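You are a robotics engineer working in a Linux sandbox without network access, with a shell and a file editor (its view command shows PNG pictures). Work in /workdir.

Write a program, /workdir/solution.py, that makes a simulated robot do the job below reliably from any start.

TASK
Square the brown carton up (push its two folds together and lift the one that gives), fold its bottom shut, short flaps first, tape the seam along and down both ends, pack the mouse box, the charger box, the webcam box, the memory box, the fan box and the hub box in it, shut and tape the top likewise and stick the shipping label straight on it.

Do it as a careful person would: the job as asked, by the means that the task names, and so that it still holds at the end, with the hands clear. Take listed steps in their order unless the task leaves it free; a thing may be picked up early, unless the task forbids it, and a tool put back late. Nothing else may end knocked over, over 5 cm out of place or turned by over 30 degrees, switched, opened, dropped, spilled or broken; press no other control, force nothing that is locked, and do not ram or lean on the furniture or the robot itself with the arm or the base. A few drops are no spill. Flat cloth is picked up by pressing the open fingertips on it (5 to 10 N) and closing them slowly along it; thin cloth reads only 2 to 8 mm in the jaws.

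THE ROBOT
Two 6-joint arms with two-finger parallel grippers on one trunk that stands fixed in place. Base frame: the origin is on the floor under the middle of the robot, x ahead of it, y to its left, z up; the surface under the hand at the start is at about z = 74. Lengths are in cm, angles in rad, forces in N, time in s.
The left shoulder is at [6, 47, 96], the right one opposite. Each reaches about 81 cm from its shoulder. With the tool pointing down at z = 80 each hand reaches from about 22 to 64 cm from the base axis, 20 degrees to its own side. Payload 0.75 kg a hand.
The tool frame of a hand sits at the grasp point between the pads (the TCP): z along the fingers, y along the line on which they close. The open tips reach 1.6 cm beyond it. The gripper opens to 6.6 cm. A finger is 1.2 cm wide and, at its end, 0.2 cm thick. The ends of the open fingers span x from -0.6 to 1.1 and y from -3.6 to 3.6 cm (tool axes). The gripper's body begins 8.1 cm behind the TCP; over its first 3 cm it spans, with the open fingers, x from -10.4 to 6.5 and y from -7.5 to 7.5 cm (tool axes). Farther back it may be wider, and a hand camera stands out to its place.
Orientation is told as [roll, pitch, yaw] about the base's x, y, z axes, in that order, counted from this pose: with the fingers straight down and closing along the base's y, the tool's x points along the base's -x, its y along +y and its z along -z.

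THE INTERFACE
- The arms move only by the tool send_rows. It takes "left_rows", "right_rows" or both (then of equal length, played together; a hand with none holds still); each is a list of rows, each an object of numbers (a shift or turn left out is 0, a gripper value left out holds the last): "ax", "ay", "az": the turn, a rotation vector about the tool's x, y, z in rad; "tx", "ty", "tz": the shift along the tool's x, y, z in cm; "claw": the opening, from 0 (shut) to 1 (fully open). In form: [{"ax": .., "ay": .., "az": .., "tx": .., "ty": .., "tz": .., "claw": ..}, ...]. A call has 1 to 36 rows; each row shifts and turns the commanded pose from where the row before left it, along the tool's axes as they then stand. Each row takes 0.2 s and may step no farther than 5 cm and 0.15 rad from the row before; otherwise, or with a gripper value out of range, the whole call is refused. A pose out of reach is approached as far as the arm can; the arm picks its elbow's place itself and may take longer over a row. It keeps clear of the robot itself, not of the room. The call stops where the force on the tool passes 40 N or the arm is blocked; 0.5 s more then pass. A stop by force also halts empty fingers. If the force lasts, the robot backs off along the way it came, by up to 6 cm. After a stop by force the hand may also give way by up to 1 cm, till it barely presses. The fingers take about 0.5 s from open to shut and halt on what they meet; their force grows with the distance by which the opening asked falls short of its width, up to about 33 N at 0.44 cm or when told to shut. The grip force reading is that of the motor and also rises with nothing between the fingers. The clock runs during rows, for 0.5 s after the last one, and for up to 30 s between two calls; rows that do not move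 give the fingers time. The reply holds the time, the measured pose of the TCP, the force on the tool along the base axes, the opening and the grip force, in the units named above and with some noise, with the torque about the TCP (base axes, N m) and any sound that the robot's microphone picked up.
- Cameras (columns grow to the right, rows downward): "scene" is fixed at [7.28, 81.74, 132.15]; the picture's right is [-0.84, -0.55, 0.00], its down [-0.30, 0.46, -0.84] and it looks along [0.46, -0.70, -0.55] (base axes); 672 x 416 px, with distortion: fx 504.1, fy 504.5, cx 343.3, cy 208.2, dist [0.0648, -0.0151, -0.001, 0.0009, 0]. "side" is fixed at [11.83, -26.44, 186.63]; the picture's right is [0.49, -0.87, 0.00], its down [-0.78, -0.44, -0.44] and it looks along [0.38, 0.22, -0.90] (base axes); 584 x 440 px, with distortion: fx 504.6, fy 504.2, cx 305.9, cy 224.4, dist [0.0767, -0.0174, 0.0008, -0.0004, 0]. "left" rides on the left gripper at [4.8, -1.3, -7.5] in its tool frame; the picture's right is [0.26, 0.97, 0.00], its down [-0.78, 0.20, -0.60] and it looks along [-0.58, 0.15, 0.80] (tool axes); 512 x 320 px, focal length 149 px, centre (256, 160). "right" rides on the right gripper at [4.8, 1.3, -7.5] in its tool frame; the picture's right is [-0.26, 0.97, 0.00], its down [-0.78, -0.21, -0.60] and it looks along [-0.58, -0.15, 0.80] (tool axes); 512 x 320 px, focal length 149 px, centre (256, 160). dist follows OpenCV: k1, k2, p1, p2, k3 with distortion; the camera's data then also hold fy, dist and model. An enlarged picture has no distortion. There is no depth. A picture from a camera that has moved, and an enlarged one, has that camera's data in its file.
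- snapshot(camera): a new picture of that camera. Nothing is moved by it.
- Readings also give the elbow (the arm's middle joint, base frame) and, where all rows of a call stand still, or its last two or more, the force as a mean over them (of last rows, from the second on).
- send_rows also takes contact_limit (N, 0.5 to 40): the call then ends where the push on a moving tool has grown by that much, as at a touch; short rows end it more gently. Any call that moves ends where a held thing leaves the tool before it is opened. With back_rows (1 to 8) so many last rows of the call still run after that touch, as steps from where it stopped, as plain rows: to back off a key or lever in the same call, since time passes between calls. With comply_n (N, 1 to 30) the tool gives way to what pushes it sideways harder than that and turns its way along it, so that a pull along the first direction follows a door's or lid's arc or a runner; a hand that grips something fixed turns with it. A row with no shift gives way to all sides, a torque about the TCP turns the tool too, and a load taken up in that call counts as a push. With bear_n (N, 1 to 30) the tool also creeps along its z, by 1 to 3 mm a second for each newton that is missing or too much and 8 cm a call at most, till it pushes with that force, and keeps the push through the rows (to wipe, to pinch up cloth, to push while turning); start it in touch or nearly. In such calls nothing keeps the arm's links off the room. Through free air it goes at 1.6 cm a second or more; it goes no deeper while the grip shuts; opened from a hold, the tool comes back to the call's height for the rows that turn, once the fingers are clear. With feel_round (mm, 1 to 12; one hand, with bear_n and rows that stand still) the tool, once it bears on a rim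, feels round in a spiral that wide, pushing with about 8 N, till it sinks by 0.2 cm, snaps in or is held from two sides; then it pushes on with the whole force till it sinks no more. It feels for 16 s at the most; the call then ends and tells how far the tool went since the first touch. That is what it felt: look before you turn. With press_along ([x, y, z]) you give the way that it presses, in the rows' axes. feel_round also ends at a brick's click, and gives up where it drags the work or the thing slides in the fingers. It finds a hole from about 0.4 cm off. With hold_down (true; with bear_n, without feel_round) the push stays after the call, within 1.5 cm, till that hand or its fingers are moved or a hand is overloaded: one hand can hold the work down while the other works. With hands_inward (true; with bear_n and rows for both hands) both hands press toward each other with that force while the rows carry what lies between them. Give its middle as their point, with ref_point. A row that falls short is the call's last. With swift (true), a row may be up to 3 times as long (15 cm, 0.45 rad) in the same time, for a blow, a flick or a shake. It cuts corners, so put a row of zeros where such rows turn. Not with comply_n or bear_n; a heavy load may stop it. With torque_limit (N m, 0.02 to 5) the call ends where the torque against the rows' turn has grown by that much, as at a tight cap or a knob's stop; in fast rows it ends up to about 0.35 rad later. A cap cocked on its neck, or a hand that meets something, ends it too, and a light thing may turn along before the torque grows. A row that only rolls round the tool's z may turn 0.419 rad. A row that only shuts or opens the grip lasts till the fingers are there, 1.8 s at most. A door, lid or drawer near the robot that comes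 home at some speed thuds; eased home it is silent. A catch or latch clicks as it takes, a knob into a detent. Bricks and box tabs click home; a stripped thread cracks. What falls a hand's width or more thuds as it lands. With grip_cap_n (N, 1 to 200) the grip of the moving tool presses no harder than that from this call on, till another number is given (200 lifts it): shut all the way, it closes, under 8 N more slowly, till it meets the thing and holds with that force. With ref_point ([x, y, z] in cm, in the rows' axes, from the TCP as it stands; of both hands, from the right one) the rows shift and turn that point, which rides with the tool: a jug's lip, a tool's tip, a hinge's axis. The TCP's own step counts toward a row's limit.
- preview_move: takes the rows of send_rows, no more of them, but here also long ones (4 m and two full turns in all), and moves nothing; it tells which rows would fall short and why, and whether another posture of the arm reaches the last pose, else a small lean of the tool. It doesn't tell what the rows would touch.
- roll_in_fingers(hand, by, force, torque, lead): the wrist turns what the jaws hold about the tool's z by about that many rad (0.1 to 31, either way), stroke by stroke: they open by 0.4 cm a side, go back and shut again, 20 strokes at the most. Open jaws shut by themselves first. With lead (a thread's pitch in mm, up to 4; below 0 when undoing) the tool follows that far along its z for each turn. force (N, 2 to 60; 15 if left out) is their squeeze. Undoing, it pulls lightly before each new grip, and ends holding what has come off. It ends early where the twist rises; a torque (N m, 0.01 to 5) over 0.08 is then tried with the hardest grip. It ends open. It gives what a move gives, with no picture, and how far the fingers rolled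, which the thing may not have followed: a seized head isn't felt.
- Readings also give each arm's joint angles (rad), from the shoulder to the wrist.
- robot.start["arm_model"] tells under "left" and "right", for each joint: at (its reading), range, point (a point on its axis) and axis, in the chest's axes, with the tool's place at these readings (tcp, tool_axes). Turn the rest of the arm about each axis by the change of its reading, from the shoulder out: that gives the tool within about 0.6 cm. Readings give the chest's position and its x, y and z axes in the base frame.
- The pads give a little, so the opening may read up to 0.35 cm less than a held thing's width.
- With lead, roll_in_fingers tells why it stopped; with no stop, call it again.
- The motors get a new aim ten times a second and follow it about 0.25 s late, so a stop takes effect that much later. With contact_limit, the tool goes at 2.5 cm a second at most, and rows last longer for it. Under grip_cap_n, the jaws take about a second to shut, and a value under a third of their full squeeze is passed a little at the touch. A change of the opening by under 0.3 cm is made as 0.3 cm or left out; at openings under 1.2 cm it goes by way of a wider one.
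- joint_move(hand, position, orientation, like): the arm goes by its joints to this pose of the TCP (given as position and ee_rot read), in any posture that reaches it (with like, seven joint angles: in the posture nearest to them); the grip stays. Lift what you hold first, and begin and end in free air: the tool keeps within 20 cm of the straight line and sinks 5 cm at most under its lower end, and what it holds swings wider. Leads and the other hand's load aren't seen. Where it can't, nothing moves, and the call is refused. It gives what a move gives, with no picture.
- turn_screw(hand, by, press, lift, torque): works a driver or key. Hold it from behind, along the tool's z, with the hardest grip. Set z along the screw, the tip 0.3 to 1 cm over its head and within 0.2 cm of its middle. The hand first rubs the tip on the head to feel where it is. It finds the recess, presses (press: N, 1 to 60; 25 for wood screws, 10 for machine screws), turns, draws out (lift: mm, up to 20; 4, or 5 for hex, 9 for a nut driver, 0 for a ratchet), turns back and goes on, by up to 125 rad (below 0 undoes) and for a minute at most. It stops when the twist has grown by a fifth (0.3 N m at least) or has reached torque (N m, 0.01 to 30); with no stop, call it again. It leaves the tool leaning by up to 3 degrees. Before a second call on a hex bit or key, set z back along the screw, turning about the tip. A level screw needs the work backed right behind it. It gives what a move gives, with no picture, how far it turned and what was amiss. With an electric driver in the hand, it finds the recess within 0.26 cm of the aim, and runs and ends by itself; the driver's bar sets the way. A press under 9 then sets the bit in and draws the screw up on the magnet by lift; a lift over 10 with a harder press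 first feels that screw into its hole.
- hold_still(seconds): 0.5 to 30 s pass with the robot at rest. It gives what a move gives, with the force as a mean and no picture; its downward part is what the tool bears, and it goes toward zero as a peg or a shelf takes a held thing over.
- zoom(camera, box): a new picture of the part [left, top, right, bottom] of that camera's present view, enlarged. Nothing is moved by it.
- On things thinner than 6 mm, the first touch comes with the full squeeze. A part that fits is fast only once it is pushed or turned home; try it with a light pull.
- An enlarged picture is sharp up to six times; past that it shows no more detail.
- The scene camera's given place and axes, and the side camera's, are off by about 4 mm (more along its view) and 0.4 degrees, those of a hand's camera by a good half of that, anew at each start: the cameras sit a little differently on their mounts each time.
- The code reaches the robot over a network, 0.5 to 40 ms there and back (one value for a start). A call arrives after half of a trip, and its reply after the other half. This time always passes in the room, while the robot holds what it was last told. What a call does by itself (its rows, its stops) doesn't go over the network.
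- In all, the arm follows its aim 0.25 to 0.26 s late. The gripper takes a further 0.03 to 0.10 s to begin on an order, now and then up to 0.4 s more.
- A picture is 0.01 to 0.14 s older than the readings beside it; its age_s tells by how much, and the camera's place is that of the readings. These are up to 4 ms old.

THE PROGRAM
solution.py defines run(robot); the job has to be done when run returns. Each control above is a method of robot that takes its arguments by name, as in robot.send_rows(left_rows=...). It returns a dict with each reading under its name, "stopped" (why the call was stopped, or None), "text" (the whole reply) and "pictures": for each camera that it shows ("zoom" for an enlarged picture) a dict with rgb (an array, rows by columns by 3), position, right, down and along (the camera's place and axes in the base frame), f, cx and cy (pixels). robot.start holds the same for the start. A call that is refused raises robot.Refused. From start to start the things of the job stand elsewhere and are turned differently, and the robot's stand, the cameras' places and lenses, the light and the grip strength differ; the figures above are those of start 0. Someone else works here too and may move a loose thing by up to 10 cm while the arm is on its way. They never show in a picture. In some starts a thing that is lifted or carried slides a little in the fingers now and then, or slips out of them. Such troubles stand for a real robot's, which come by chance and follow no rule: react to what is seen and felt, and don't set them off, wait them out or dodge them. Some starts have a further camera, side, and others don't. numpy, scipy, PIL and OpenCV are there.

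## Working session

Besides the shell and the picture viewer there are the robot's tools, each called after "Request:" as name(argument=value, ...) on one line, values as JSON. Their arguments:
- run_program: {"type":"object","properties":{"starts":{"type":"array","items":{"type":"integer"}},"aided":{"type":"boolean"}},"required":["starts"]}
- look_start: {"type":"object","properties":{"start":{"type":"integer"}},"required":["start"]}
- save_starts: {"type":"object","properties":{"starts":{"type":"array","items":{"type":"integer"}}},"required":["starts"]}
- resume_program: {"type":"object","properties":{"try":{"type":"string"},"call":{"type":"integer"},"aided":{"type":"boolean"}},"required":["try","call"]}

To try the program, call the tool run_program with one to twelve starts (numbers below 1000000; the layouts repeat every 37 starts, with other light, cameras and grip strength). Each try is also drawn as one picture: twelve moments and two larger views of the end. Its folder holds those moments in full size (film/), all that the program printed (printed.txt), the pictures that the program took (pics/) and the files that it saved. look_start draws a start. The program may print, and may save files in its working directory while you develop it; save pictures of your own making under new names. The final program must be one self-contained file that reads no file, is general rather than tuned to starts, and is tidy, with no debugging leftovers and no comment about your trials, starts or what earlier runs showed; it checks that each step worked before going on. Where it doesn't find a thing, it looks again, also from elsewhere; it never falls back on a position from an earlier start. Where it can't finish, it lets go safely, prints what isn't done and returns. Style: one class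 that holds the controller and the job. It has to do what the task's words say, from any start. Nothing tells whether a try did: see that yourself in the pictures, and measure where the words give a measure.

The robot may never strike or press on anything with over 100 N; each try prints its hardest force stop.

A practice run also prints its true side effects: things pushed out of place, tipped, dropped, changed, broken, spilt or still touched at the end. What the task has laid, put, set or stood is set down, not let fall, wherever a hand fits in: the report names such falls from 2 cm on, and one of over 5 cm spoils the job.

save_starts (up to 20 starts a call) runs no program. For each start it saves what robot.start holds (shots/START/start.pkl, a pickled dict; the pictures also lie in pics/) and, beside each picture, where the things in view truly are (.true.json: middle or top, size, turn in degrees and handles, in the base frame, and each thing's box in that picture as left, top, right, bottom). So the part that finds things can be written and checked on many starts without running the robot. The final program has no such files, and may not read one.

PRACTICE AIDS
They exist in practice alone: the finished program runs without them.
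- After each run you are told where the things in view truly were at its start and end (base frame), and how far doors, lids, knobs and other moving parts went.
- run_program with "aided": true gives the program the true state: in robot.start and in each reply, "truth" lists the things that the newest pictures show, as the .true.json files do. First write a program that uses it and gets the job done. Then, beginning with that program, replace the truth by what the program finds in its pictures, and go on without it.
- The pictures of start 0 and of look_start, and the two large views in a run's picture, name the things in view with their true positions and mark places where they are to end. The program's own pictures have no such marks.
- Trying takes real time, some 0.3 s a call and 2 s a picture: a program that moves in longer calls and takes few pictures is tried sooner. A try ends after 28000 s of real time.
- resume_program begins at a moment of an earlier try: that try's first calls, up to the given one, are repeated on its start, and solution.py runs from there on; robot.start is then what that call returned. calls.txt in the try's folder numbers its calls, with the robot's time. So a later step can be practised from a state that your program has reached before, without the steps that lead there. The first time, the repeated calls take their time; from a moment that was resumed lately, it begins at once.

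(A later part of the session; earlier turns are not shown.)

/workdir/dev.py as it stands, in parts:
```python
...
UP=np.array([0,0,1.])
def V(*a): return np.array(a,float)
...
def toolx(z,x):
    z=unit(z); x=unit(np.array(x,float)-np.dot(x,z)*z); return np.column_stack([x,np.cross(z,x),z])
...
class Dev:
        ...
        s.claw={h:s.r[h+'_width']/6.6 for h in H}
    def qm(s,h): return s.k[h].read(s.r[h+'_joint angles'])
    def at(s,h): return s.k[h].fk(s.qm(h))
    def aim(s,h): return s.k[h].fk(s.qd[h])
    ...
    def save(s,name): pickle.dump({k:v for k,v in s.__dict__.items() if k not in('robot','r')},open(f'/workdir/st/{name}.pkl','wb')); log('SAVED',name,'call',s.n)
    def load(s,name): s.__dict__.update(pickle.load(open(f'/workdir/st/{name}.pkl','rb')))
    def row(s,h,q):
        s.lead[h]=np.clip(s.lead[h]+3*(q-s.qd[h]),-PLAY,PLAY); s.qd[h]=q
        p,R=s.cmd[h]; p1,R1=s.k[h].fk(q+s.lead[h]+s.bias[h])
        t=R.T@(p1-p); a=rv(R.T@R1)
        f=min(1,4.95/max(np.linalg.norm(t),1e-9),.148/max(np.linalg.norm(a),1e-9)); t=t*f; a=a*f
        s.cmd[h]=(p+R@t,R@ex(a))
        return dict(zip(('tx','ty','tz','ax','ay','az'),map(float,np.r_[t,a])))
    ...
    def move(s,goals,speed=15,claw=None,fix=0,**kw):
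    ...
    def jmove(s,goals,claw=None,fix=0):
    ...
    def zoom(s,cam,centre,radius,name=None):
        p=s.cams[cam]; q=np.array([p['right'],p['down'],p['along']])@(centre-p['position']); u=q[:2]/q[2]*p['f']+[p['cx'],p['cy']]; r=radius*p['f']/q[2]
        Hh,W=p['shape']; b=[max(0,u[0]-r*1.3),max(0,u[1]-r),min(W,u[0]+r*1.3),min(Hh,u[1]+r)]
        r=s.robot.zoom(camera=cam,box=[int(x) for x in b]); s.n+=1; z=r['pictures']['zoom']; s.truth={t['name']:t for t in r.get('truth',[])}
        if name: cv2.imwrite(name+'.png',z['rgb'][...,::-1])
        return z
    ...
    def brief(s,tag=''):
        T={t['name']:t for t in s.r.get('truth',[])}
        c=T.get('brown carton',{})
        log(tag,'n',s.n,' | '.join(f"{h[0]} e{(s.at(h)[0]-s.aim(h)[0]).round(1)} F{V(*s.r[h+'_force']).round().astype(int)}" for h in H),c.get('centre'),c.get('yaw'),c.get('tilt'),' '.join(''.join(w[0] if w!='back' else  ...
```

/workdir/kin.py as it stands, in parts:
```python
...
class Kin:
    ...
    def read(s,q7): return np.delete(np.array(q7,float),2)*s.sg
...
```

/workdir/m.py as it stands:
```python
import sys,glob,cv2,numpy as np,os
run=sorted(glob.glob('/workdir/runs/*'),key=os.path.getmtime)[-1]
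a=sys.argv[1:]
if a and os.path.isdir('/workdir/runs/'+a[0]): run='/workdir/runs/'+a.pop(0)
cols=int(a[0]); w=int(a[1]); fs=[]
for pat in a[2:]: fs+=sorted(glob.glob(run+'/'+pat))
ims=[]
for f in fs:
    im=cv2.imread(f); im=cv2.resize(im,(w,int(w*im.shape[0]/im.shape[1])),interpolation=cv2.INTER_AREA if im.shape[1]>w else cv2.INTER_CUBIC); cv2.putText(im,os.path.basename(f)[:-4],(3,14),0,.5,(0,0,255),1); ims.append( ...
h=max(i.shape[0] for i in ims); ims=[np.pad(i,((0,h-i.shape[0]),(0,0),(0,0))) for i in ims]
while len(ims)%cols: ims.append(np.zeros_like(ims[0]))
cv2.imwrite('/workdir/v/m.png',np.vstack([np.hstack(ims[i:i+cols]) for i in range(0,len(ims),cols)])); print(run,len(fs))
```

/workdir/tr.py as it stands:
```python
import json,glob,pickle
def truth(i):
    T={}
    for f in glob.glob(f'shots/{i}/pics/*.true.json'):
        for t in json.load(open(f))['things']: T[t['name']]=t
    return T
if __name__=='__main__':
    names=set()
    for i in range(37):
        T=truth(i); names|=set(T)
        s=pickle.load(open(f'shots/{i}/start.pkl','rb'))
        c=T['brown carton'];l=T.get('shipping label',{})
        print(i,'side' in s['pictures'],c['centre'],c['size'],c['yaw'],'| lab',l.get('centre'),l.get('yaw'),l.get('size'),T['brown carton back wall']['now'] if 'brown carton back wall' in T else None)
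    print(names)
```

Request:
resume_program(try="runs/012_start4", call=46, aided=true)

```text
start 4: the program ran to its end; ended at 47 s after 8 calls; force stops 0; side effects: parcel right is still touched; parcel back is still touched; parcel left is still touched; picture: runs/013_start4/film.png
truly, at the start (base frame, cm): brown carton middle [44.5, 1.3, 74.2], turned -91.0 degrees; mouse box middle [33.2, 18.3, 75.9], turned -71.0 degrees; brown carton inside top [40.0, 1.3, 82.3], turned -91.0 degrees; charger box middle [42.4, 34.0, 75.7], turned -69.0 degrees; webcam box middle [63.4, 16.1, 76.3], turned -46.0 degrees; memory box middle [45.3, 21.3, 75.0], turned 156.0 degrees; fan box middle [65.4, -11.1, 75.2], turned 79.0 degrees; hub box middle [55.2, 27.7, 75.2], turned -3.0 degrees; shipping label middle [64.2, -56.7, 81.5], turned -97.0 degrees; brown carton back bottom flap middle [35.2, -14.6, 75.1], turned to 0.0 degrees (shut 90.0, open 0.0); brown carton back wall middle [44.3, -14.7, 75.1], turned to 178.0 degrees (shut 90.0, open 0.0); brown carton front bottom flap middle [35.3, 1.4, 74.2], turned to 0.0 degrees (shut 90.0, open 0.0); brown carton left bottom flap middle [35.8, 4.4, 74.8], turned to 0.0 degrees (shut 90.0, open 0.0); brown carton left wall middle [44.5, 4.3, 74.8], turned to 2.0 degrees (shut 90.0, open 0.0); brown carton back top flap middle [53.4, -14.8, 75.1], turned to 0.0 degrees (shut 90.0, open 0.0); brown carton left top flap middle [53.3, 4.2, 74.8], turned to 0.0 degrees (shut 90.0, open 0.0)
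truly, at the end (base frame, cm): brown carton middle [45.5, 2.8, 74.2], turned -93.0 degrees; mouse box middle [33.2, 18.3, 75.9], turned -71.0 degrees; brown carton inside top [41.0, 3.0, 82.4], turned -93.0 degrees; charger box middle [42.4, 34.0, 75.7], turned -69.0 degrees; webcam box middle [63.4, 16.1, 76.3], turned -46.0 degrees; memory box middle [45.3, 21.3, 75.0], turned 156.0 degrees; fan box middle [65.4, -11.1, 75.2], turned 79.0 degrees; hub box middle [55.2, 27.7, 75.2], turned -3.0 degrees; shipping label middle [64.2, -56.7, 81.5], turned -97.0 degrees; brown carton left wall middle [45.7, 6.2, 76.9], turned to 16.8 degrees (shut 90.0, open 0.0); brown carton right wall middle [44.5, -15.9, 76.5], turned to 16.8 degrees (shut 90.0, open 0.0); brown carton right top flap middle [53.2, -16.4, 76.5], turned to -0.0 degrees (shut 90.0, open 0.0); brown carton left bottom flap middle [36.9, 6.6, 76.9], turned to 0.0 degrees (shut 90.0, open 0.0); brown carton left top flap middle [54.4, 5.7, 76.8], turned to 0.0 degrees (shut 90.0, open 0.0); brown carton back wall middle [44.7, -12.5, 79.2], turned to 163.2 degrees (shut 90.0, open 0.0); brown carton back top flap middle [53.8, -13.0, 79.2], turned to 0.0 degrees (shut 90.0, open 0.0)
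truly, parts that move: brown carton back bottom flap turns from 90 (shut) to 0 (open) degrees: 0 at the start, 0 to 0 on the way, 0 at the end; brown carton back wall turns from 90 (shut) to 0 (open) degrees: 178 at the start, 163.2 to 178 on the way, 163.2 at the end; brown carton front bottom flap turns from 90 (shut) to 0 (open) degrees: 0 at the start, 0 to 0 on the way, 0 at the end; brown carton left bottom flap turns from 90 (shut) to 0 (open) degrees: 0 at the start, 0 to 0 on the way, 0 at the end; brown carton left wall turns from 90 (shut) to 0 (open) degrees: 2 at the start, 2 to 16.8 on the way, 16.8 at the end; brown carton back top flap turns from 90 (shut) to 0 (open) degrees: 0 at the start, 0 to 0 on the way, 0 at the end; brown carton left top flap turns from 90 (shut) to 0 (open) degrees: 0 at the start, 0 to 0 on the way, 0 at the end; brown carton right wall turns from 90 (shut) to 0 (open) degrees: 2 at the start, 2 to 16.8 on the way, 16.8 at the end
```

```bash
cd /workdir; ./lg; wc -l runs/012_start4/calls.txt; tail -3 runs/012_start4/calls.txt;  python3 m.py 1 600 'a0.png'
```

```text
24 n 47 l e[1.1 0.8 1. ] F[-6 15 13] | r e[ 0.6 -1.7 -0.5] F[ -3 -19  -1] [44.8, 2.0, 74.2] -93.0 0 ktf=0 kw=168 lbf=0 ltf=0 lw=12 rbf=-0 rw=12
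23.5 n 48 l e[1.1 0.8 1. ] F[-4 15 13] | r e[ 0.9 -2.1 -0.6] F[ -2 -21  -1] [44.9, 2.1, 74.2] -93.0 0 ktf=0 kw=167 fbf=0 lbf=0 ltf=0 lw=13 rw=13
23 n 49 l e[1.3 1.  1. ] F[-4 18 11] | r e[ 0.9 -2.4 -0.7] F[ -2 -23  -1] [45.0, 2.3, 74.2] -94.0 0 ktf=0 kw=167 fbf=0 lbf=0 ltf=0 lw=13 rw=13
22.5 n 50 l e[1.4 1.2 1. ] F[-4 18 12] | r e[ 1.1 -2.6 -0.7] F[ -3 -26   0] [45.1, 2.5, 74.2] -94.0 0 ktf=0 kw=166 fbf=0 lbf=0 ltf=0 lw=14 rw=14
22 n 51 l e[1.5 1.3 1. ] F[-4 20 14] | r e[ 1.3 -2.9 -0.5] F[ -3 -28   1] [45.2, 2.6, 74.2] -93.0 0 ktf=0 kw=165 fbf=0 lbf=0 ltf=0 lw=15 rw=15
21.5 n 52 l e[1.6 1.4 1. ] F[-2 19 13] | r e[ 1.5 -3.3 -0.5] F[ -3 -29   1] [45.3, 2.7, 74.2] -93.0 0 ktf=0 kw=164 fbf=0 lbf=0 ltf=0 lw=16 rw=16
21 n 53 l e[1.6 1.5 1. ] F[-2 20 13] | r e[ 1.8 -3.7 -0.5] F[ -4 -30   2] [45.5, 2.8, 74.2] -93.0 0 ktf=0 kw=163 fbf=0 lbf=0 ltf=0 lw=17 rw=17
SAVED c call 54
46 runs/012_start4/calls.txt
44 38.9 s send_rows
45 39.8 s send_rows
46 40.8 s send_rows
/workdir/runs/013_start4 1
```

View /workdir/v/m.png

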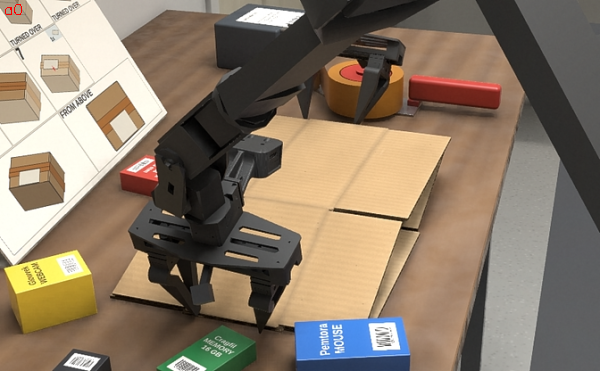

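```bash
cd /workdir; cat > solution.py <<'E'
import sys; sys.path.insert(0,'/workdir')
from dev import *
def run(robot):
    d=Dev(robot); d.load('c'); c,u,v=d.c,d.u,d.v
    def hand(sg,uu,z,tilt):
        zz=-UP*np.cos(tilt)+sg*u*np.sin(tilt); return c+u*uu+UP*z-zz*1.6, toolx(zz,-sg*u)
    def arc(a,r=15,push=0): a=np.radians(a); return hand(-1,10.3-push+r*np.cos(a),.3+r*np.sin(a),.55+a*.35)
    for a,r,p in ((25,15,2),(35,14.5,1),(45,14,.5),(55,14,0)):
        d.move({Rt:arc(a,r,p),L:hand(1,-11,1.,max(.35,np.radians(a-30)))},speed=4); d.brief(a)
    d.move({Rt:arc(30,14)},speed=4); d.brief('rel')
    for a in (60,70,80,90):
        d.move({Rt:arc(a,14),L:hand(1,-10.5,2.,np.radians(a-38))},speed=6); d.brief(a)
    d.zoom('scene',c+u*5+UP*6,22,'a0')
    d.move({Rt:arc(45,14)},speed=6); d.brief('rel')
    d.zoom('scene',c+u*5+UP*6,22,'a1')
    d.r=robot.hold_still(seconds=5); d.n+=1; d.brief()
    d.save('d')
E
```

```text
(no output)
```

Request:
resume_program(try="runs/013_start4", call=54, aided=true)

```text
start 4: the program ran to its end; ended at 68 s after 13 calls; force stops 0; side effects: parcel right is still touched; parcel mouse is still touched; picture: runs/014_start4/film.png
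truly, at the start (base frame, cm): brown carton middle [44.5, 1.3, 74.2], turned -91.0 degrees; mouse box middle [33.2, 18.3, 75.9], turned -71.0 degrees; brown carton inside top [40.0, 1.3, 82.3], turned -91.0 degrees; charger box middle [42.4, 34.0, 75.7], turned -69.0 degrees; webcam box middle [63.4, 16.1, 76.3], turned -46.0 degrees; memory box middle [45.3, 21.3, 75.0], turned 156.0 degrees; fan box middle [65.4, -11.1, 75.2], turned 79.0 degrees; hub box middle [55.2, 27.7, 75.2], turned -3.0 degrees; shipping label middle [64.2, -56.7, 81.5], turned -97.0 degrees; brown carton back bottom flap middle [35.2, -14.6, 75.1], turned to 0.0 degrees (shut 90.0, open 0.0); brown carton back wall middle [44.3, -14.7, 75.1], turned to 178.0 degrees (shut 90.0, open 0.0); brown carton front bottom flap middle [35.3, 1.4, 74.2], turned to 0.0 degrees (shut 90.0, open 0.0); brown carton left bottom flap middle [35.8, 4.4, 74.8], turned to 0.0 degrees (shut 90.0, open 0.0); brown carton left wall middle [44.5, 4.3, 74.8], turned to 2.0 degrees (shut 90.0, open 0.0); brown carton back top flap middle [53.4, -14.8, 75.1], turned to 0.0 degrees (shut 90.0, open 0.0); brown carton left top flap middle [53.3, 4.2, 74.8], turned to 0.0 degrees (shut 90.0, open 0.0)
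truly, at the end (base frame, cm): brown carton middle [45.2, 0.6, 74.2], turned -96.0 degrees; mouse box middle [33.1, 18.2, 75.9], turned -71.0 degrees; brown carton inside top [40.8, 1.1, 82.4], turned -96.0 degrees; charger box middle [42.4, 34.0, 75.7], turned -69.0 degrees; webcam box middle [63.4, 16.1, 76.3], turned -46.0 degrees; memory box middle [45.3, 21.3, 75.0], turned 156.0 degrees; fan box middle [65.4, -11.1, 75.2], turned 79.0 degrees; hub box middle [55.2, 27.7, 75.2], turned -3.0 degrees; shipping label middle [64.2, -56.7, 81.5], turned -97.0 degrees; brown carton left wall middle [45.8, 6.8, 80.8], turned to 52.1 degrees (shut 90.0, open 0.0); brown carton right wall middle [43.6, -15.4, 80.6], turned to 52.1 degrees (shut 90.0, open 0.0); brown carton left bottom flap middle [37.1, 7.7, 80.8], turned to 0.2 degrees (shut 90.0, open 0.0); brown carton right top flap middle [52.3, -16.2, 80.6], turned to -0.0 degrees (shut 90.0, open 0.0); brown carton back wall middle [44.2, -9.1, 87.2], turned to 127.9 degrees (shut 90.0, open 0.0); brown carton left top flap middle [54.5, 6.0, 80.8], turned to 0.0 degrees (shut 90.0, open 0.0); brown carton right bottom flap middle [34.9, -14.5, 80.6], turned to -0.0 degrees (shut 90.0, open 0.0)
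truly, parts that move: brown carton back bottom flap turns from 90 (shut) to 0 (open) degrees: 0 at the start, 0 to 0 on the way, 0 at the end; brown carton back wall turns from 90 (shut) to 0 (open) degrees: 178 at the start, 81.7 to 178 on the way, 127.9 at the end; brown carton front bottom flap turns from 90 (shut) to 0 (open) degrees: 0 at the start, 0 to 0 on the way, 0 at the end; brown carton left bottom flap turns from 90 (shut) to 0 (open) degrees: 0 at the start, 0 to 0.2 on the way, 0.2 at the end; brown carton left wall turns from 90 (shut) to 0 (open) degrees: 2 at the start, 2 to 98.3 on the way, 52.1 at the end; brown carton back top flap turns from 90 (shut) to 0 (open) degrees: 0 at the start, 0 to 0 on the way, 0 at the end; brown carton left top flap turns from 90 (shut) to 0 (open) degrees: 0 at the start, 0 to 0 on the way, 0 at the end; brown carton right wall turns from 90 (shut) to 0 (open) degrees: 2 at the start, 2 to 98.3 on the way, 52.1 at the end
```

```bash
cd /workdir; ./lg;  python3 m.py 2 500 'a?.png'
```

```text
25 n 55 l e[1.7 1.8 0.2] F[ 6 13  1] | r e[ 0.5 -1.3  0. ] F[  4 -13   2] [45.5, 3.0, 74.2] -94.0 0 ktf=0 kw=153 lbf=0 ltf=0 lw=27 rtf=-0 rw=27
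35 n 56 l e[1.7 1.8 0.2] F[ 5 12  1] | r e[ 0.3 -0.9 -0.1] F[ 3 -9  1] [45.4, 2.9, 74.2] -93.0 0 kw=145 lbf=0 ltf=0 lw=35 rbf=-0 rtf=-0 rw=35
45 n 57 l e[1.6 1.7 0.4] F[ 6 12  0] | r e[ 0.6 -0.8  0.3] F[-1 -9  2] [45.4, 2.8, 74.2] -93.0 0 kw=135 lbf=0 ltf=0 lw=45 rbf=-0 rtf=-0 rw=45
55 n 58 l e[1.3 1.3 0.5] F[9 6 3] | r e[ 0.6 -0.6  0.6] F[-1 -7  4] [45.1, 2.3, 74.2] -93.0 0 kw=125 lbf=0 ltf=0 lw=55 rbf=-0 rtf=-0 rw=55
rel n 59 l e[1.2 1.2 0.5] F[5 5 1] | r e[ 0.4 -0.7  0.4] F[  1 -11   8] [45.0, 2.5, 74.2] -92.0 0 kw=149 lbf=0 ltf=0 lw=31 rbf=-0 rtf=-0 rw=31
60 n 60 l e[1.2 1.4 0.2] F[ 0 11  0] | r e[ 0.4 -0.6  0.5] F[-2 -7  2] [45.1, 2.3, 74.2] -93.0 0 ktf=0 kw=121 lbf=0 ltf=0 lw=59 rtf=-0 rw=59
70 n 61 l e[0.9 1.1 0.2] F[6 7 1] | r e[ 0.5 -0.2  1.1] F[-6 -8  9] [45.0, 1.5, 74.2] -93.0 0 kw=107 lbf=0 ltf=0 lw=73 rbf=-0 rtf=-0 rw=73
80 n 62 l e[0.5 0.6 0.3] F[2 4 2] | r e[ 0.3 -0.   1.1] F[-4 -5  7] [45.4, 0.4, 74.2] -96.0 0 kw=95 lbf=0 ltf=0 lw=85 rbf=-0 rtf=-0 rw=85
90 n 63 l e[0.3 0.1 0.6] F[2 3 5] | r e[ 0.  -0.1  0.4] F[-5 -5  2] [45.0, -0.8, 74.2] -96.0 0 kw=82 lbf=0 ltf=0 lw=98 rbf=-0 rtf=-0 rw=98
rel n 65 l e[0.3 0.1 0.6] F[2 0 7] | r e[-0.4  0.1 -0.2] F[ 5  2 -4] [45.2, 0.6, 74.2] -96.0 0 kw=127 lbf=0 ltf=0 lw=53 rbf=-0 rtf=-0 rw=53
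 n 67 l e[0.3 0.1 0.6] F[2 0 7] | r e[-0.4 -0.1 -0.3] F[ 3  1 -4] [45.2, 0.6, 74.2] -96.0 0 kw=128 lbf=0 ltf=0 lw=52 rbf=-0 rtf=-0 rw=52
SAVED d call 67
/workdir/runs/014_start4 2
```

View /workdir/v/m.png

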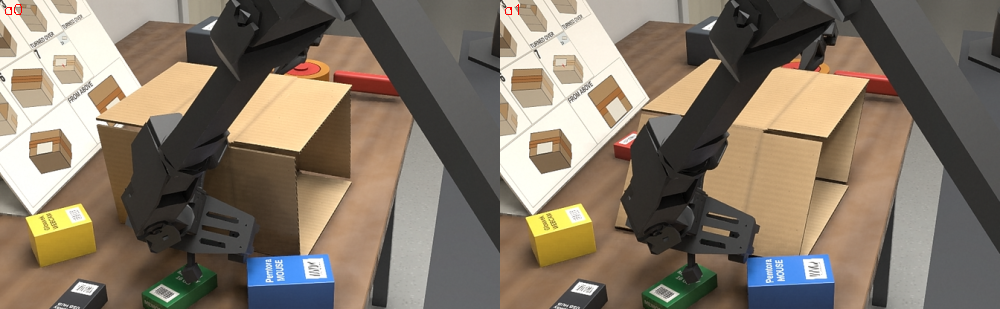

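```bash
cd /workdir; cat > ortho.py <<'E'
import numpy as np,cv2,pickle
def proj(p,X):
    q=(X-p['position'])@np.array([p['right'],p['down'],p['along']]).T
    n=q[...,:2]/np.maximum(q[...,2:],1e-3)
    if 'dist' in p:
        k1,k2,p1,p2,_=p['dist']; x,y=n[...,0],n[...,1]; r2=np.minimum(x*x+y*y,2); g=1+k1*r2+k2*r2*r2
        n=np.stack([x*g+2*p1*x*y+p2*(r2+2*x*x),y*g+p1*(r2+2*y*y)+2*p2*x*y],-1)
    return n*[p['f'],p.get('fy',p['f'])]+[p['cx'],p['cy']]
def ortho(p,z,x0,x1,y0,y1,s,grid=10):
    X,Y=np.meshgrid(np.arange(x1,x0,-1/s),np.arange(y1,y0,-1/s),indexing='ij')
    u=proj(p,np.stack([X,Y,X*0+z],-1)).astype('f4'); im=cv2.remap(p['rgb'],u[...,0],u[...,1],cv2.INTER_LINEAR)
    if grid:
        for x in np.arange(np.ceil(x0/grid)*grid,x1,grid): cv2.line(im,(0,int((x1-x)*s)),(9999,int((x1-x)*s)),(0,160,255),1); cv2.putText(im,'%g'%x,(2,int((x1-x)*s)-2),0,.4,(255,0,0))
        for y in np.arange(np.ceil(y0/grid)*grid,y1,grid): cv2.line(im,(int((y1-y)*s),0),(int((y1-y)*s),9999),(0,160,255),1); cv2.putText(im,'%g'%y,(int((y1-y)*s)+2,12),0,.4,(255,0,0))
    return im
if __name__=='__main__':
    o=[]
    for i,c,z in((1,'scene',83.3),(1,'side',83.3),(19,'side',74),(25,'side',74)):
        s=pickle.load(open(f'shots/{i}/start.pkl','rb')); o.append(ortho(s['pictures'][c],z,-10,100,-80,80,3.8))
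    cv2.imwrite('v/m.png',np.vstack([np.hstack(o[:2]),np.hstack(o[2:])])[...,::-1])
E
python3 ortho.py
```

```text
(no output)
```

View /workdir/v/m.png

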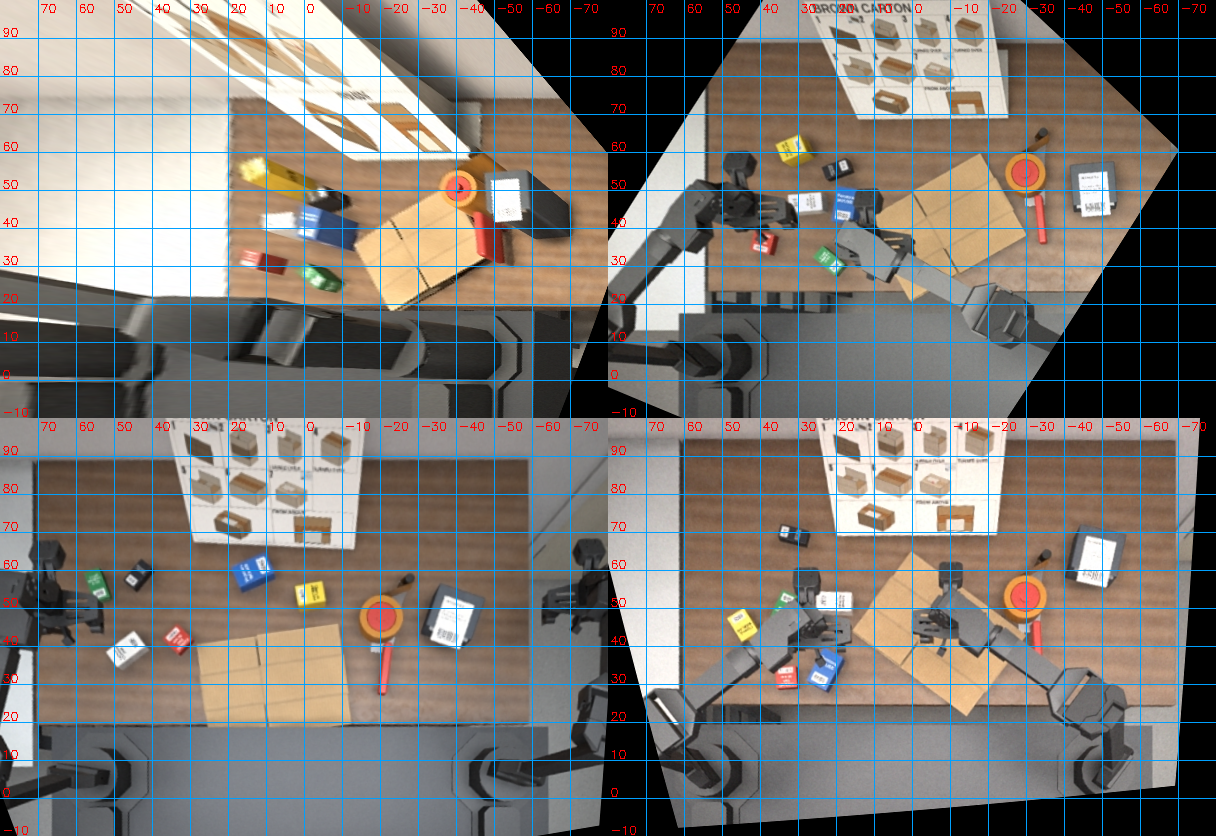

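```bash
cd /workdir; cat > solution.py <<'E'
import sys; sys.path.insert(0,'/workdir')
from dev import *
def run(robot):
    d=Dev(robot); d.load('d')
    c=V(45.2,.6,74); a=np.radians(-96); u=V(np.cos(a),np.sin(a),0); v=np.cross(UP,u)
    def hand(sg,uu,z,tilt):
        zz=-UP*np.cos(tilt)+sg*u*np.sin(tilt); return c+u*uu+UP*z-zz*1.6, toolx(zz,-sg*u)
    def arc(a,r=15,push=0): a=np.radians(a); return hand(-1,11.-push+r*np.cos(a),.3+r*np.sin(a),min(1.1,.55+a*.35))
    t=np.radians(50); zz=np.sin(t)*(v*.8+u*.6)-UP*np.cos(t); R=toolx(zz,-UP); tip=c+u*0-v*12-zz*1.6
    p,R1=d.aim(L); d.move({L:[(p+UP*14-u*6,R1),(tip-v*6-u*5+UP*16,R),(tip-v*3+UP*3,R),(tip+UP*2,R)]},claw={L:0},fix=.3); d.brief()
    d.move({L:(tip+UP*0,R)},speed=4); d.brief()
    d.move({Rt:arc(20,14)},speed=5); d.brief('rel')
    d.zoom('scene',c+u*5+UP*6,22,'a0')
    for top in (90,110,125):
        d.move({Rt:[arc(a,13) for a in np.arange(30,top+1,5)]},speed=8); d.brief(top)
        d.zoom('scene',c+u*5+UP*6,22,f'a{top}')
        d.move({Rt:[arc(a,13) for a in np.arange(top,29,-5)]},speed=4); d.brief('rel')
        d.r=robot.hold_still(seconds=3); d.n+=1; d.brief()
    d.save('e')
E
```

```text
(no output)
```

Request:
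resume_program(try="runs/014_start4", call=67, aided=true)

```text
start 4: the program crashed; ended at 68 s after 0 calls; force stops 0; side effects: parcel right is still touched; parcel mouse is still touched; picture: runs/015_start4/film.png
truly, at the start (base frame, cm): brown carton middle [44.5, 1.3, 74.2], turned -91.0 degrees; mouse box middle [33.2, 18.3, 75.9], turned -71.0 degrees; brown carton inside top [40.0, 1.3, 82.3], turned -91.0 degrees; charger box middle [42.4, 34.0, 75.7], turned -69.0 degrees; webcam box middle [63.4, 16.1, 76.3], turned -46.0 degrees; memory box middle [45.3, 21.3, 75.0], turned 156.0 degrees; fan box middle [65.4, -11.1, 75.2], turned 79.0 degrees; hub box middle [55.2, 27.7, 75.2], turned -3.0 degrees; shipping label middle [64.2, -56.7, 81.5], turned -97.0 degrees; brown carton back bottom flap middle [35.2, -14.6, 75.1], turned to 0.0 degrees (shut 90.0, open 0.0); brown carton back wall middle [44.3, -14.7, 75.1], turned to 178.0 degrees (shut 90.0, open 0.0); brown carton front bottom flap middle [35.3, 1.4, 74.2], turned to 0.0 degrees (shut 90.0, open 0.0); brown carton left bottom flap middle [35.8, 4.4, 74.8], turned to 0.0 degrees (shut 90.0, open 0.0); brown carton left wall middle [44.5, 4.3, 74.8], turned to 2.0 degrees (shut 90.0, open 0.0); brown carton back top flap middle [53.4, -14.8, 75.1], turned to 0.0 degrees (shut 90.0, open 0.0); brown carton left top flap middle [53.3, 4.2, 74.8], turned to 0.0 degrees (shut 90.0, open 0.0)
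truly, at the end (base frame, cm): brown carton middle [45.2, 0.6, 74.2], turned -96.0 degrees; mouse box middle [33.1, 18.2, 75.9], turned -71.0 degrees; brown carton inside top [40.8, 1.1, 82.4], turned -96.0 degrees; charger box middle [42.4, 34.0, 75.7], turned -69.0 degrees; webcam box middle [63.4, 16.1, 76.3], turned -46.0 degrees; memory box middle [45.3, 21.3, 75.0], turned 156.0 degrees; fan box middle [65.4, -11.1, 75.2], turned 79.0 degrees; hub box middle [55.2, 27.7, 75.2], turned -3.0 degrees; shipping label middle [64.2, -56.7, 81.5], turned -97.0 degrees; brown carton left wall middle [45.8, 6.8, 80.8], turned to 52.1 degrees (shut 90.0, open 0.0); brown carton right wall middle [43.6, -15.4, 80.6], turned to 52.1 degrees (shut 90.0, open 0.0); brown carton left bottom flap middle [37.1, 7.7, 80.8], turned to 0.2 degrees (shut 90.0, open 0.0); brown carton right top flap middle [52.3, -16.2, 80.6], turned to -0.0 degrees (shut 90.0, open 0.0); brown carton back wall middle [44.2, -9.1, 87.2], turned to 127.9 degrees (shut 90.0, open 0.0); brown carton left top flap middle [54.5, 6.0, 80.8], turned to 0.0 degrees (shut 90.0, open 0.0); brown carton right bottom flap middle [34.9, -14.5, 80.6], turned to -0.0 degrees (shut 90.0, open 0.0)
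truly, parts that move: brown carton back bottom flap turns from 90 (shut) to 0 (open) degrees: 0 at the start, 0 to 0 on the way, 0 at the end; brown carton back wall turns from 90 (shut) to 0 (open) degrees: 178 at the start, 81.7 to 178 on the way, 127.9 at the end; brown carton front bottom flap turns from 90 (shut) to 0 (open) degrees: 0 at the start, 0 to 0 on the way, 0 at the end; brown carton left bottom flap turns from 90 (shut) to 0 (open) degrees: 0 at the start, 0 to 0.2 on the way, 0.2 at the end; brown carton left wall turns from 90 (shut) to 0 (open) degrees: 2 at the start, 2 to 98.3 on the way, 52.1 at the end; brown carton back top flap turns from 90 (shut) to 0 (open) degrees: 0 at the start, 0 to 0 on the way, 0 at the end; brown carton left top flap turns from 90 (shut) to 0 (open) degrees: 0 at the start, 0 to 0 on the way, 0 at the end; brown carton right wall turns from 90 (shut) to 0 (open) degrees: 16.8 at the start, 16.8 to 98.3 on the way, 52.1 at the end
Traceback (most recent call last):
  File "solution.py", line 10, in run
    p,R1=d.aim(L); d.move({L:[(p+UP*14-u*6,R1),(tip-v*6-u*5+UP*16,R),(tip-v*3+UP*3,R),(tip+UP*2,R)]},claw={L:0},fix=.3); d.brief()
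                   ~~~~~~^^^^^^^^^^^^^^^^^^^^^^^^^^^^^^^^^^^^^^^^^^^^^^^^^^^^^^^^^^^^^^^^^^^^^^^^^^^^^^^^^^^^^^^^^^^^^^
  File "/workdir/dev.py", line 59, in move
    if not s.k[h].ok(q): raise RuntimeError(f'unreachable {h} {p} {R[:,2]} {q}')
                         ^^^^^^^^^^^^^^^^^^^^^^^^^^^^^^^^^^^^^^^^^^^^^^^^^^^^^^^
RuntimeError: unreachable left [31.53 10.97 91.02] [ 0.44 -0.63 -0.64] [-0.95  0.07  2.31 -3.08  0.12  3.09]
```

```bash
cd /workdir; ./lg;  python3 m.py 3 420 'a*.png' 'film/11*'
```

```text
/workdir/runs/015_start4 1
```

View /workdir/v/m.png

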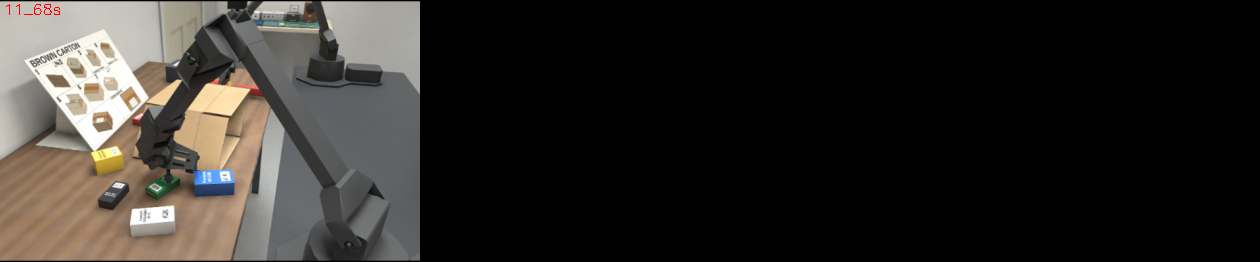

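```bash
cd /workdir; cat > dry.py <<'E'
"""dry run of solution.py on an ideal robot: python3 dry.py START [state]"""
import sys,os,pickle,runpy,numpy as np
sys.path.insert(0,'/workdir'); os.makedirs('/tmp/dry',exist_ok=True); os.chdir('/tmp/dry')
import dev
from dev import *
from tr import truth
n=sys.argv[1]
class Fake:
    class Refused(Exception): pass
    def __init__(s):
        s.start=pickle.load(open(f'/workdir/shots/{n}/start.pkl','rb')); os.chdir('/workdir'); s.start['truth']=list(truth(n).values()); os.chdir('/tmp/dry')
    def rep(s):
        r=dict(s.start); d=s.d
        for h in H: r[h+'_joint angles']=np.insert(d.qd[h]*d.k[h].sg,2,0)
        r['pictures']=dict(r['pictures'],zoom=r['pictures']['scene']); return r
    def __getattr__(s,k): return lambda **kw: s.rep()
f=Fake(); init=Dev.__init__; row=Dev.row; stat={h:[] for h in H}
def i2(s,r): f.d=s; init(s,r)
def r2(s,h,q):
    if np.abs(q-s.qd[h]).max()>.45: print('JUMP',s.n,h,q-s.qd[h])
    stat[h].append(q); return row(s,h,q)
Dev.__init__=i2; Dev.row=r2; Dev.save=lambda s,n:None
runpy.run_path('/workdir/solution.py')['run'](f)
for h in H:
    if stat[h]: print(h,'min',np.min(stat[h],0),'max',np.max(stat[h],0))
E
python3 - <<'E'
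import re
s=open('/workdir/solution.py').read()
s=s.replace("np.sin(t)*(v*.8+u*.6)","np.sin(t)*(v*.97+u*.24)").replace("d.move({L:[(p+UP*14-u*6,R1),(tip-v*6-u*5+UP*16,R),(tip-v*3+UP*3,R),(tip+UP*2,R)]},claw={L:0},fix=.3)","d.move({L:(p+UP*16-u*4,R1)}); d.jmove({L:(tip-v*4-u*9+UP*19,R)}); d.move({L:[(tip-v*3+UP*6,R),(tip+UP*2,R)]},claw={L:0},fix=.3)").replace("c+u*0-v*12","c-u*2-v*12")
open('/workdir/solution.py','w').write(s)
E
python3 dry.py 4
```

```text
left min [-1.33  0.01  1.76 -1.37  0.66 -2.46] max [-0.35  0.74  2.25  1.72  0.99  2.24]
right min [ 0.28  0.42  1.69  1.12  0.69 -2.29] max [ 0.6   0.67  2.04  1.69  0.86 -2.08]
```

Request:
resume_program(try="runs/014_start4", call=67, aided=true)

```text
start 4: the program ran to its end; ended at 126 s after 20 calls; force stops 0; side effects: parcel front bottom is still touched; picture: runs/016_start4/film.png
truly, at the start (base frame, cm): brown carton middle [44.5, 1.3, 74.2], turned -91.0 degrees; mouse box middle [33.2, 18.3, 75.9], turned -71.0 degrees; brown carton inside top [40.0, 1.3, 82.3], turned -91.0 degrees; charger box middle [42.4, 34.0, 75.7], turned -69.0 degrees; webcam box middle [63.4, 16.1, 76.3], turned -46.0 degrees; memory box middle [45.3, 21.3, 75.0], turned 156.0 degrees; fan box middle [65.4, -11.1, 75.2], turned 79.0 degrees; hub box middle [55.2, 27.7, 75.2], turned -3.0 degrees; shipping label middle [64.2, -56.7, 81.5], turned -97.0 degrees; brown carton back bottom flap middle [35.2, -14.6, 75.1], turned to 0.0 degrees (shut 90.0, open 0.0); brown carton back wall middle [44.3, -14.7, 75.1], turned to 178.0 degrees (shut 90.0, open 0.0); brown carton front bottom flap middle [35.3, 1.4, 74.2], turned to 0.0 degrees (shut 90.0, open 0.0); brown carton left bottom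 flap middle [35.8, 4.4, 74.8], turned to 0.0 degrees (shut 90.0, open 0.0); brown carton left wall middle [44.5, 4.3, 74.8], turned to 2.0 degrees (shut 90.0, open 0.0); brown carton back top flap middle [53.4, -14.8, 75.1], turned to 0.0 degrees (shut 90.0, open 0.0); brown carton left top flap middle [53.3, 4.2, 74.8], turned to 0.0 degrees (shut 90.0, open 0.0)
truly, at the end (base frame, cm): brown carton middle [45.2, 0.8, 74.2], turned -96.0 degrees; mouse box middle [32.9, 18.3, 75.9], turned -71.0 degrees; charger box middle [42.4, 34.0, 75.7], turned -69.0 degrees; webcam box middle [63.4, 16.1, 76.3], turned -46.0 degrees; memory box middle [45.3, 21.3, 75.0], turned 156.0 degrees; fan box middle [65.4, -11.1, 75.2], turned 79.0 degrees; hub box middle [55.2, 27.7, 75.2], turned -3.0 degrees; shipping label middle [64.2, -56.7, 81.5], turned -97.0 degrees; brown carton front bottom flap middle [36.1, 1.7, 74.2], turned to -0.0 degrees (shut 90.0, open 0.0); brown carton right wall middle [43.7, -14.7, 81.0], turned to 56.7 degrees (shut 90.0, open 0.0); brown carton left bottom flap middle [37.2, 8.4, 81.2], turned to 0.2 degrees (shut 90.0, open 0.0); brown carton right top flap middle [52.4, -15.5, 80.9], turned to -0.0 degrees (shut 90.0, open 0.0); brown carton right bottom flap middle [35.0, -13.8, 80.9], turned to -0.0 degrees (shut 90.0, open 0.0); brown carton left wall middle [45.9, 7.5, 81.2], turned to 56.7 degrees (shut 90.0, open 0.0); brown carton back bottom flap middle [35.3, -7.1, 87.9], turned to 0.0 degrees (shut 90.0, open 0.0); brown carton back wall middle [44.4, -8.0, 87.9], turned to 123.3 degrees (shut 90.0, open 0.0)
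truly, parts that move: brown carton back bottom flap turns from 90 (shut) to 0 (open) degrees: 0 at the start, 0 to 0 on the way, 0 at the end; brown carton back wall turns from 90 (shut) to 0 (open) degrees: 178 at the start, 59.3 to 178 on the way, 123.3 at the end; brown carton front bottom flap turns from 90 (shut) to 0 (open) degrees: 0 at the start, 0 to 0 on the way, -0 at the end; brown carton left bottom flap turns from 90 (shut) to 0 (open) degrees: 0 at the start, 0 to 0.2 on the way, 0.2 at the end; brown carton left wall turns from 90 (shut) to 0 (open) degrees: 2 at the start, 2 to 56.7 on the way, 56.7 at the end; brown carton back top flap turns from 90 (shut) to 0 (open) degrees: 0 at the start, 0 to 0 on the way, 0 at the end; brown carton left top flap turns from 90 (shut) to 0 (open) degrees: 0 at the start, 0 to 0 on the way, 0 at the end; brown carton right wall turns from 90 (shut) to 0 (open) degrees: 52.1 at the start, 34.4 to 120.7 on the way, 56.7 at the end
```

```bash
cd /workdir; ./lg;  python3 m.py 3 420 'a*.png' 'film/11*'
```

```text
 n 71 l e[ 0.1 -0.1  0. ] F[-1  4  3] | r e[-0.4 -0.1 -0.1] F[ 3  1 -2] [45.2, 0.8, 74.2] -96.0 0 ktf=0 kw=128 fbf=0 lbf=0 rbf=-0 rtf=-0 rw=52
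 n 72 l e[ 0.2 -0.3  0.5] F[-1  5  7] | r e[-0.4 -0.1 -0.1] F[ 2  0 -4] [45.2, 0.8, 74.2] -96.0 0 ktf=0 kw=128 fbf=-0 lbf=0 rbf=-0 rtf=-0 rw=52
rel n 73 l e[ 0.3 -0.4  0.6] F[-1  3  7] | r e[-0.3  0.3  0.3] F[1 1 2] [45.2, 0.8, 74.2] -96.0 0 kw=146 fbf=-0 lbf=0 lw=34 rbf=-0 rtf=-0 rw=34
90 n 75 l e[ 0.3 -0.4  0.5] F[0 3 6] | r e[-0.1 -0.1  0.2] F[-5 -4  2] [45.2, 0.8, 74.2] -96.0 0 kbf=0 kw=92 fbf=-0 lbf=0 rbf=-0 rtf=-0 rw=88
rel n 77 l e[ 0.3 -0.5  0.6] F[0 2 6] | r e[-0.3  0.1  0.1] F[0 1 1] [45.2, 0.8, 74.2] -96.0 0 kw=140 fbf=-0 lbf=0 lw=40 rbf=-0 rtf=-0 rw=40
 n 78 l e[ 0.3 -0.5  0.5] F[0 1 6] | r e[-0.4  0.1 -0. ] F[0 1 2] [45.2, 0.8, 74.2] -96.0 0 kw=141 fbf=-0 lbf=0 lw=39 rbf=-0 rtf=-0 rw=39
110 n 79 l e[ 0.3 -0.5  0.6] F[0 1 6] | r e[ 0.1 -0.1  0.2] F[-5 -4  2] [45.2, 0.8, 74.2] -96.0 0 kbf=0 kw=74 fbf=-0 lbf=0 rbf=-0 rtf=-0 rw=106
rel n 81 l e[ 0.2 -0.6  0.6] F[0 1 6] | r e[-0.3  0.1  0. ] F[1 0 2] [45.2, 0.8, 74.2] -96.0 0 kw=137 fbf=-0 lbf=0 lw=43 rbf=-0 rtf=-0 rw=43
 n 82 l e[ 0.2 -0.6  0.5] F[-1  1  6] | r e[-0.3  0.1  0. ] F[0 0 2] [45.2, 0.8, 74.2] -96.0 0 kw=137 fbf=-0 lbf=0 lw=43 rbf=-0 rtf=-0 rw=43
125 n 83 l e[ 0.2 -0.6  0.5] F[1 0 5] | r e[ 0.2 -0.1  0.3] F[-4 -5  3] [45.2, 0.8, 74.2] -96.0 0 kbf=0 kw=59 fbf=-0 ftf=0 rbf=-0 rtf=-0 rw=121
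rel n 86 l e[ 0.2 -0.6  0.5] F[0 1 6] | r e[-0.3  0.2  0.2] F[2 1 2] [45.2, 0.8, 74.2] -96.0 0 kbf=0 fbf=-0 lbf=0 lw=57 rbf=-0 rtf=-0 rw=57
 n 87 l e[ 0.2 -0.6  0.5] F[0 1 6] | r e[-0.4  0.1  0. ] F[0 0 2] [45.2, 0.8, 74.2] -96.0 0 kbf=0 fbf=-0 lbf=0 lw=57 rbf=-0 rtf=-0 rw=57
SAVED e call 87
/workdir/runs/016_start4 5
```

View /workdir/v/m.png

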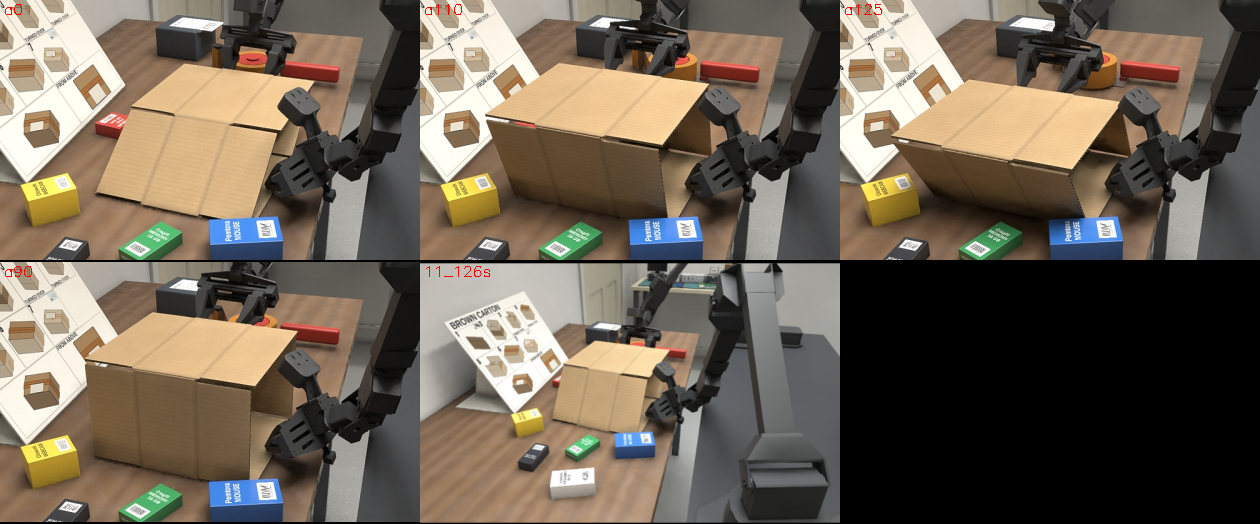

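```bash
cd /workdir; cat > solution.py <<'E'
import sys; sys.path.insert(0,'/workdir')
from dev import *
def run(robot):
    d=Dev(robot); d.load('e')
    c=V(45.2,.6,74); a=np.radians(-96); u=V(np.cos(a),np.sin(a),0); v=np.cross(UP,u)
    def hand(sg,uu,z,tilt):
        zz=-UP*np.cos(tilt)+sg*u*np.sin(tilt); return c+u*uu+UP*z-zz*1.6, toolx(zz,-sg*u)
    def arc(a,r=15,push=0): a=np.radians(a); return hand(-1,11.-push+r*np.cos(a),.3+r*np.sin(a),min(1.1,.55+a*.35))
    def wait(t): d.r=robot.hold_still(seconds=t); d.n+=1; d.brief('wait')
    for top,t in ((125,1),(125,10),(125,30),(90,30),(140,1)):
        d.move({Rt:[arc(a,13) for a in np.arange(40,top+1,5)]},speed=8); wait(t)
        d.move({Rt:[arc(a,13) for a in np.arange(top,39,-5)]},speed=8); d.brief('rel')
    wait(30)
    d.save('f')
E
```

```text
(no output)
```

Request:
resume_program(try="runs/016_start4", call=87, aided=true)

```text
start 4: the program ran to its end; ended at 271 s after 16 calls; force stops 0; side effects: parcel front bottom is still touched; picture: runs/017_start4/film.png
truly, at the start (base frame, cm): brown carton middle [44.5, 1.3, 74.2], turned -91.0 degrees; mouse box middle [33.2, 18.3, 75.9], turned -71.0 degrees; brown carton inside top [40.0, 1.3, 82.3], turned -91.0 degrees; charger box middle [42.4, 34.0, 75.7], turned -69.0 degrees; webcam box middle [63.4, 16.1, 76.3], turned -46.0 degrees; memory box middle [45.3, 21.3, 75.0], turned 156.0 degrees; fan box middle [65.4, -11.1, 75.2], turned 79.0 degrees; hub box middle [55.2, 27.7, 75.2], turned -3.0 degrees; shipping label middle [64.2, -56.7, 81.5], turned -97.0 degrees; brown carton back bottom flap middle [35.2, -14.6, 75.1], turned to 0.0 degrees (shut 90.0, open 0.0); brown carton back wall middle [44.3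, -14.7, 75.1], turned to 178.0 degrees (shut 90.0, open 0.0); brown carton front bottom flap middle [35.3, 1.4, 74.2], turned to 0.0 degrees (shut 90.0, open 0.0); brown carton left bottom flap middle [35.8, 4.4, 74.8], turned to 0.0 degrees (shut 90.0, open 0.0); brown carton left wall middle [44.5, 4.3, 74.8], turned to 2.0 degrees (shut 90.0, open 0.0); brown carton back top flap middle [53.4, -14.8, 75.1], turned to 0.0 degrees (shut 90.0, open 0.0); brown carton left top flap middle [53.3, 4.2, 74.8], turned to 0.0 degrees (shut 90.0, open 0.0)
truly, at the end (base frame, cm): brown carton middle [45.3, 0.9, 74.2], turned -95.0 degrees; mouse box middle [32.8, 18.7, 75.9], turned -70.0 degrees; charger box middle [42.4, 34.0, 75.7], turned -69.0 degrees; webcam box middle [63.4, 16.2, 76.3], turned -47.0 degrees; memory box middle [45.3, 21.3, 75.0], turned 156.0 degrees; fan box middle [65.4, -11.1, 75.2], turned 79.0 degrees; hub box middle [55.2, 27.7, 75.2], turned -3.0 degrees; shipping label middle [64.2, -56.7, 81.5], turned -97.0 degrees; brown carton front bottom flap middle [36.2, 1.7, 74.2], turned to -0.0 degrees (shut 90.0, open 0.0); brown carton right wall middle [44.2, -10.8, 82.3], turned to 86.0 degrees (shut 90.0, open 0.0); brown carton left bottom flap middle [37.6, 12.2, 82.4], turned to 1.3 degrees (shut 90.0, open 0.0); brown carton right bottom flap middle [35.5, -10.0, 82.3], turned to -0.0 degrees (shut 90.0, open 0.0); brown carton right top flap middle [52.9, -11.6, 82.3], turned to -0.0 degrees (shut 90.0, open 0.0); brown carton back bottom flap middle [36.1, 0.7, 90.6], turned to -1.2 degrees (shut 90.0, open 0.0); brown carton left wall middle [46.3, 11.5, 82.4], turned to 86.0 degrees (shut 90.0, open 0.0); brown carton back wall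 middle [45.2, -0.2, 90.5], turned to 94.0 degrees (shut 90.0, open 0.0)
truly, parts that move: brown carton back bottom flap turns from 90 (shut) to 0 (open) degrees: 0 at the start, -1.4 to 0 on the way, -1.2 at the end; brown carton back wall turns from 90 (shut) to 0 (open) degrees: 178 at the start, 45 to 178 on the way, 94 at the end; brown carton front bottom flap turns from 90 (shut) to 0 (open) degrees: 0 at the start, 0 to 0 on the way, -0 at the end; brown carton left bottom flap turns from 90 (shut) to 0 (open) degrees: 0 at the start, 0 to 1.3 on the way, 1.3 at the end; brown carton left wall turns from 90 (shut) to 0 (open) degrees: 2 at the start, 2 to 86.1 on the way, 86 at the end; brown carton back top flap turns from 90 (shut) to 0 (open) degrees: 0 at the start, 0 to 0 on the way, 0 at the end; brown carton left top flap turns from 90 (shut) to 0 (open) degrees: 0 at the start, 0 to 0 on the way, 0 at the end; brown carton right wall turns from 90 (shut) to 0 (open) degrees: 52.1 at the start, 34.4 to 135 on the way, 86 at the end
```

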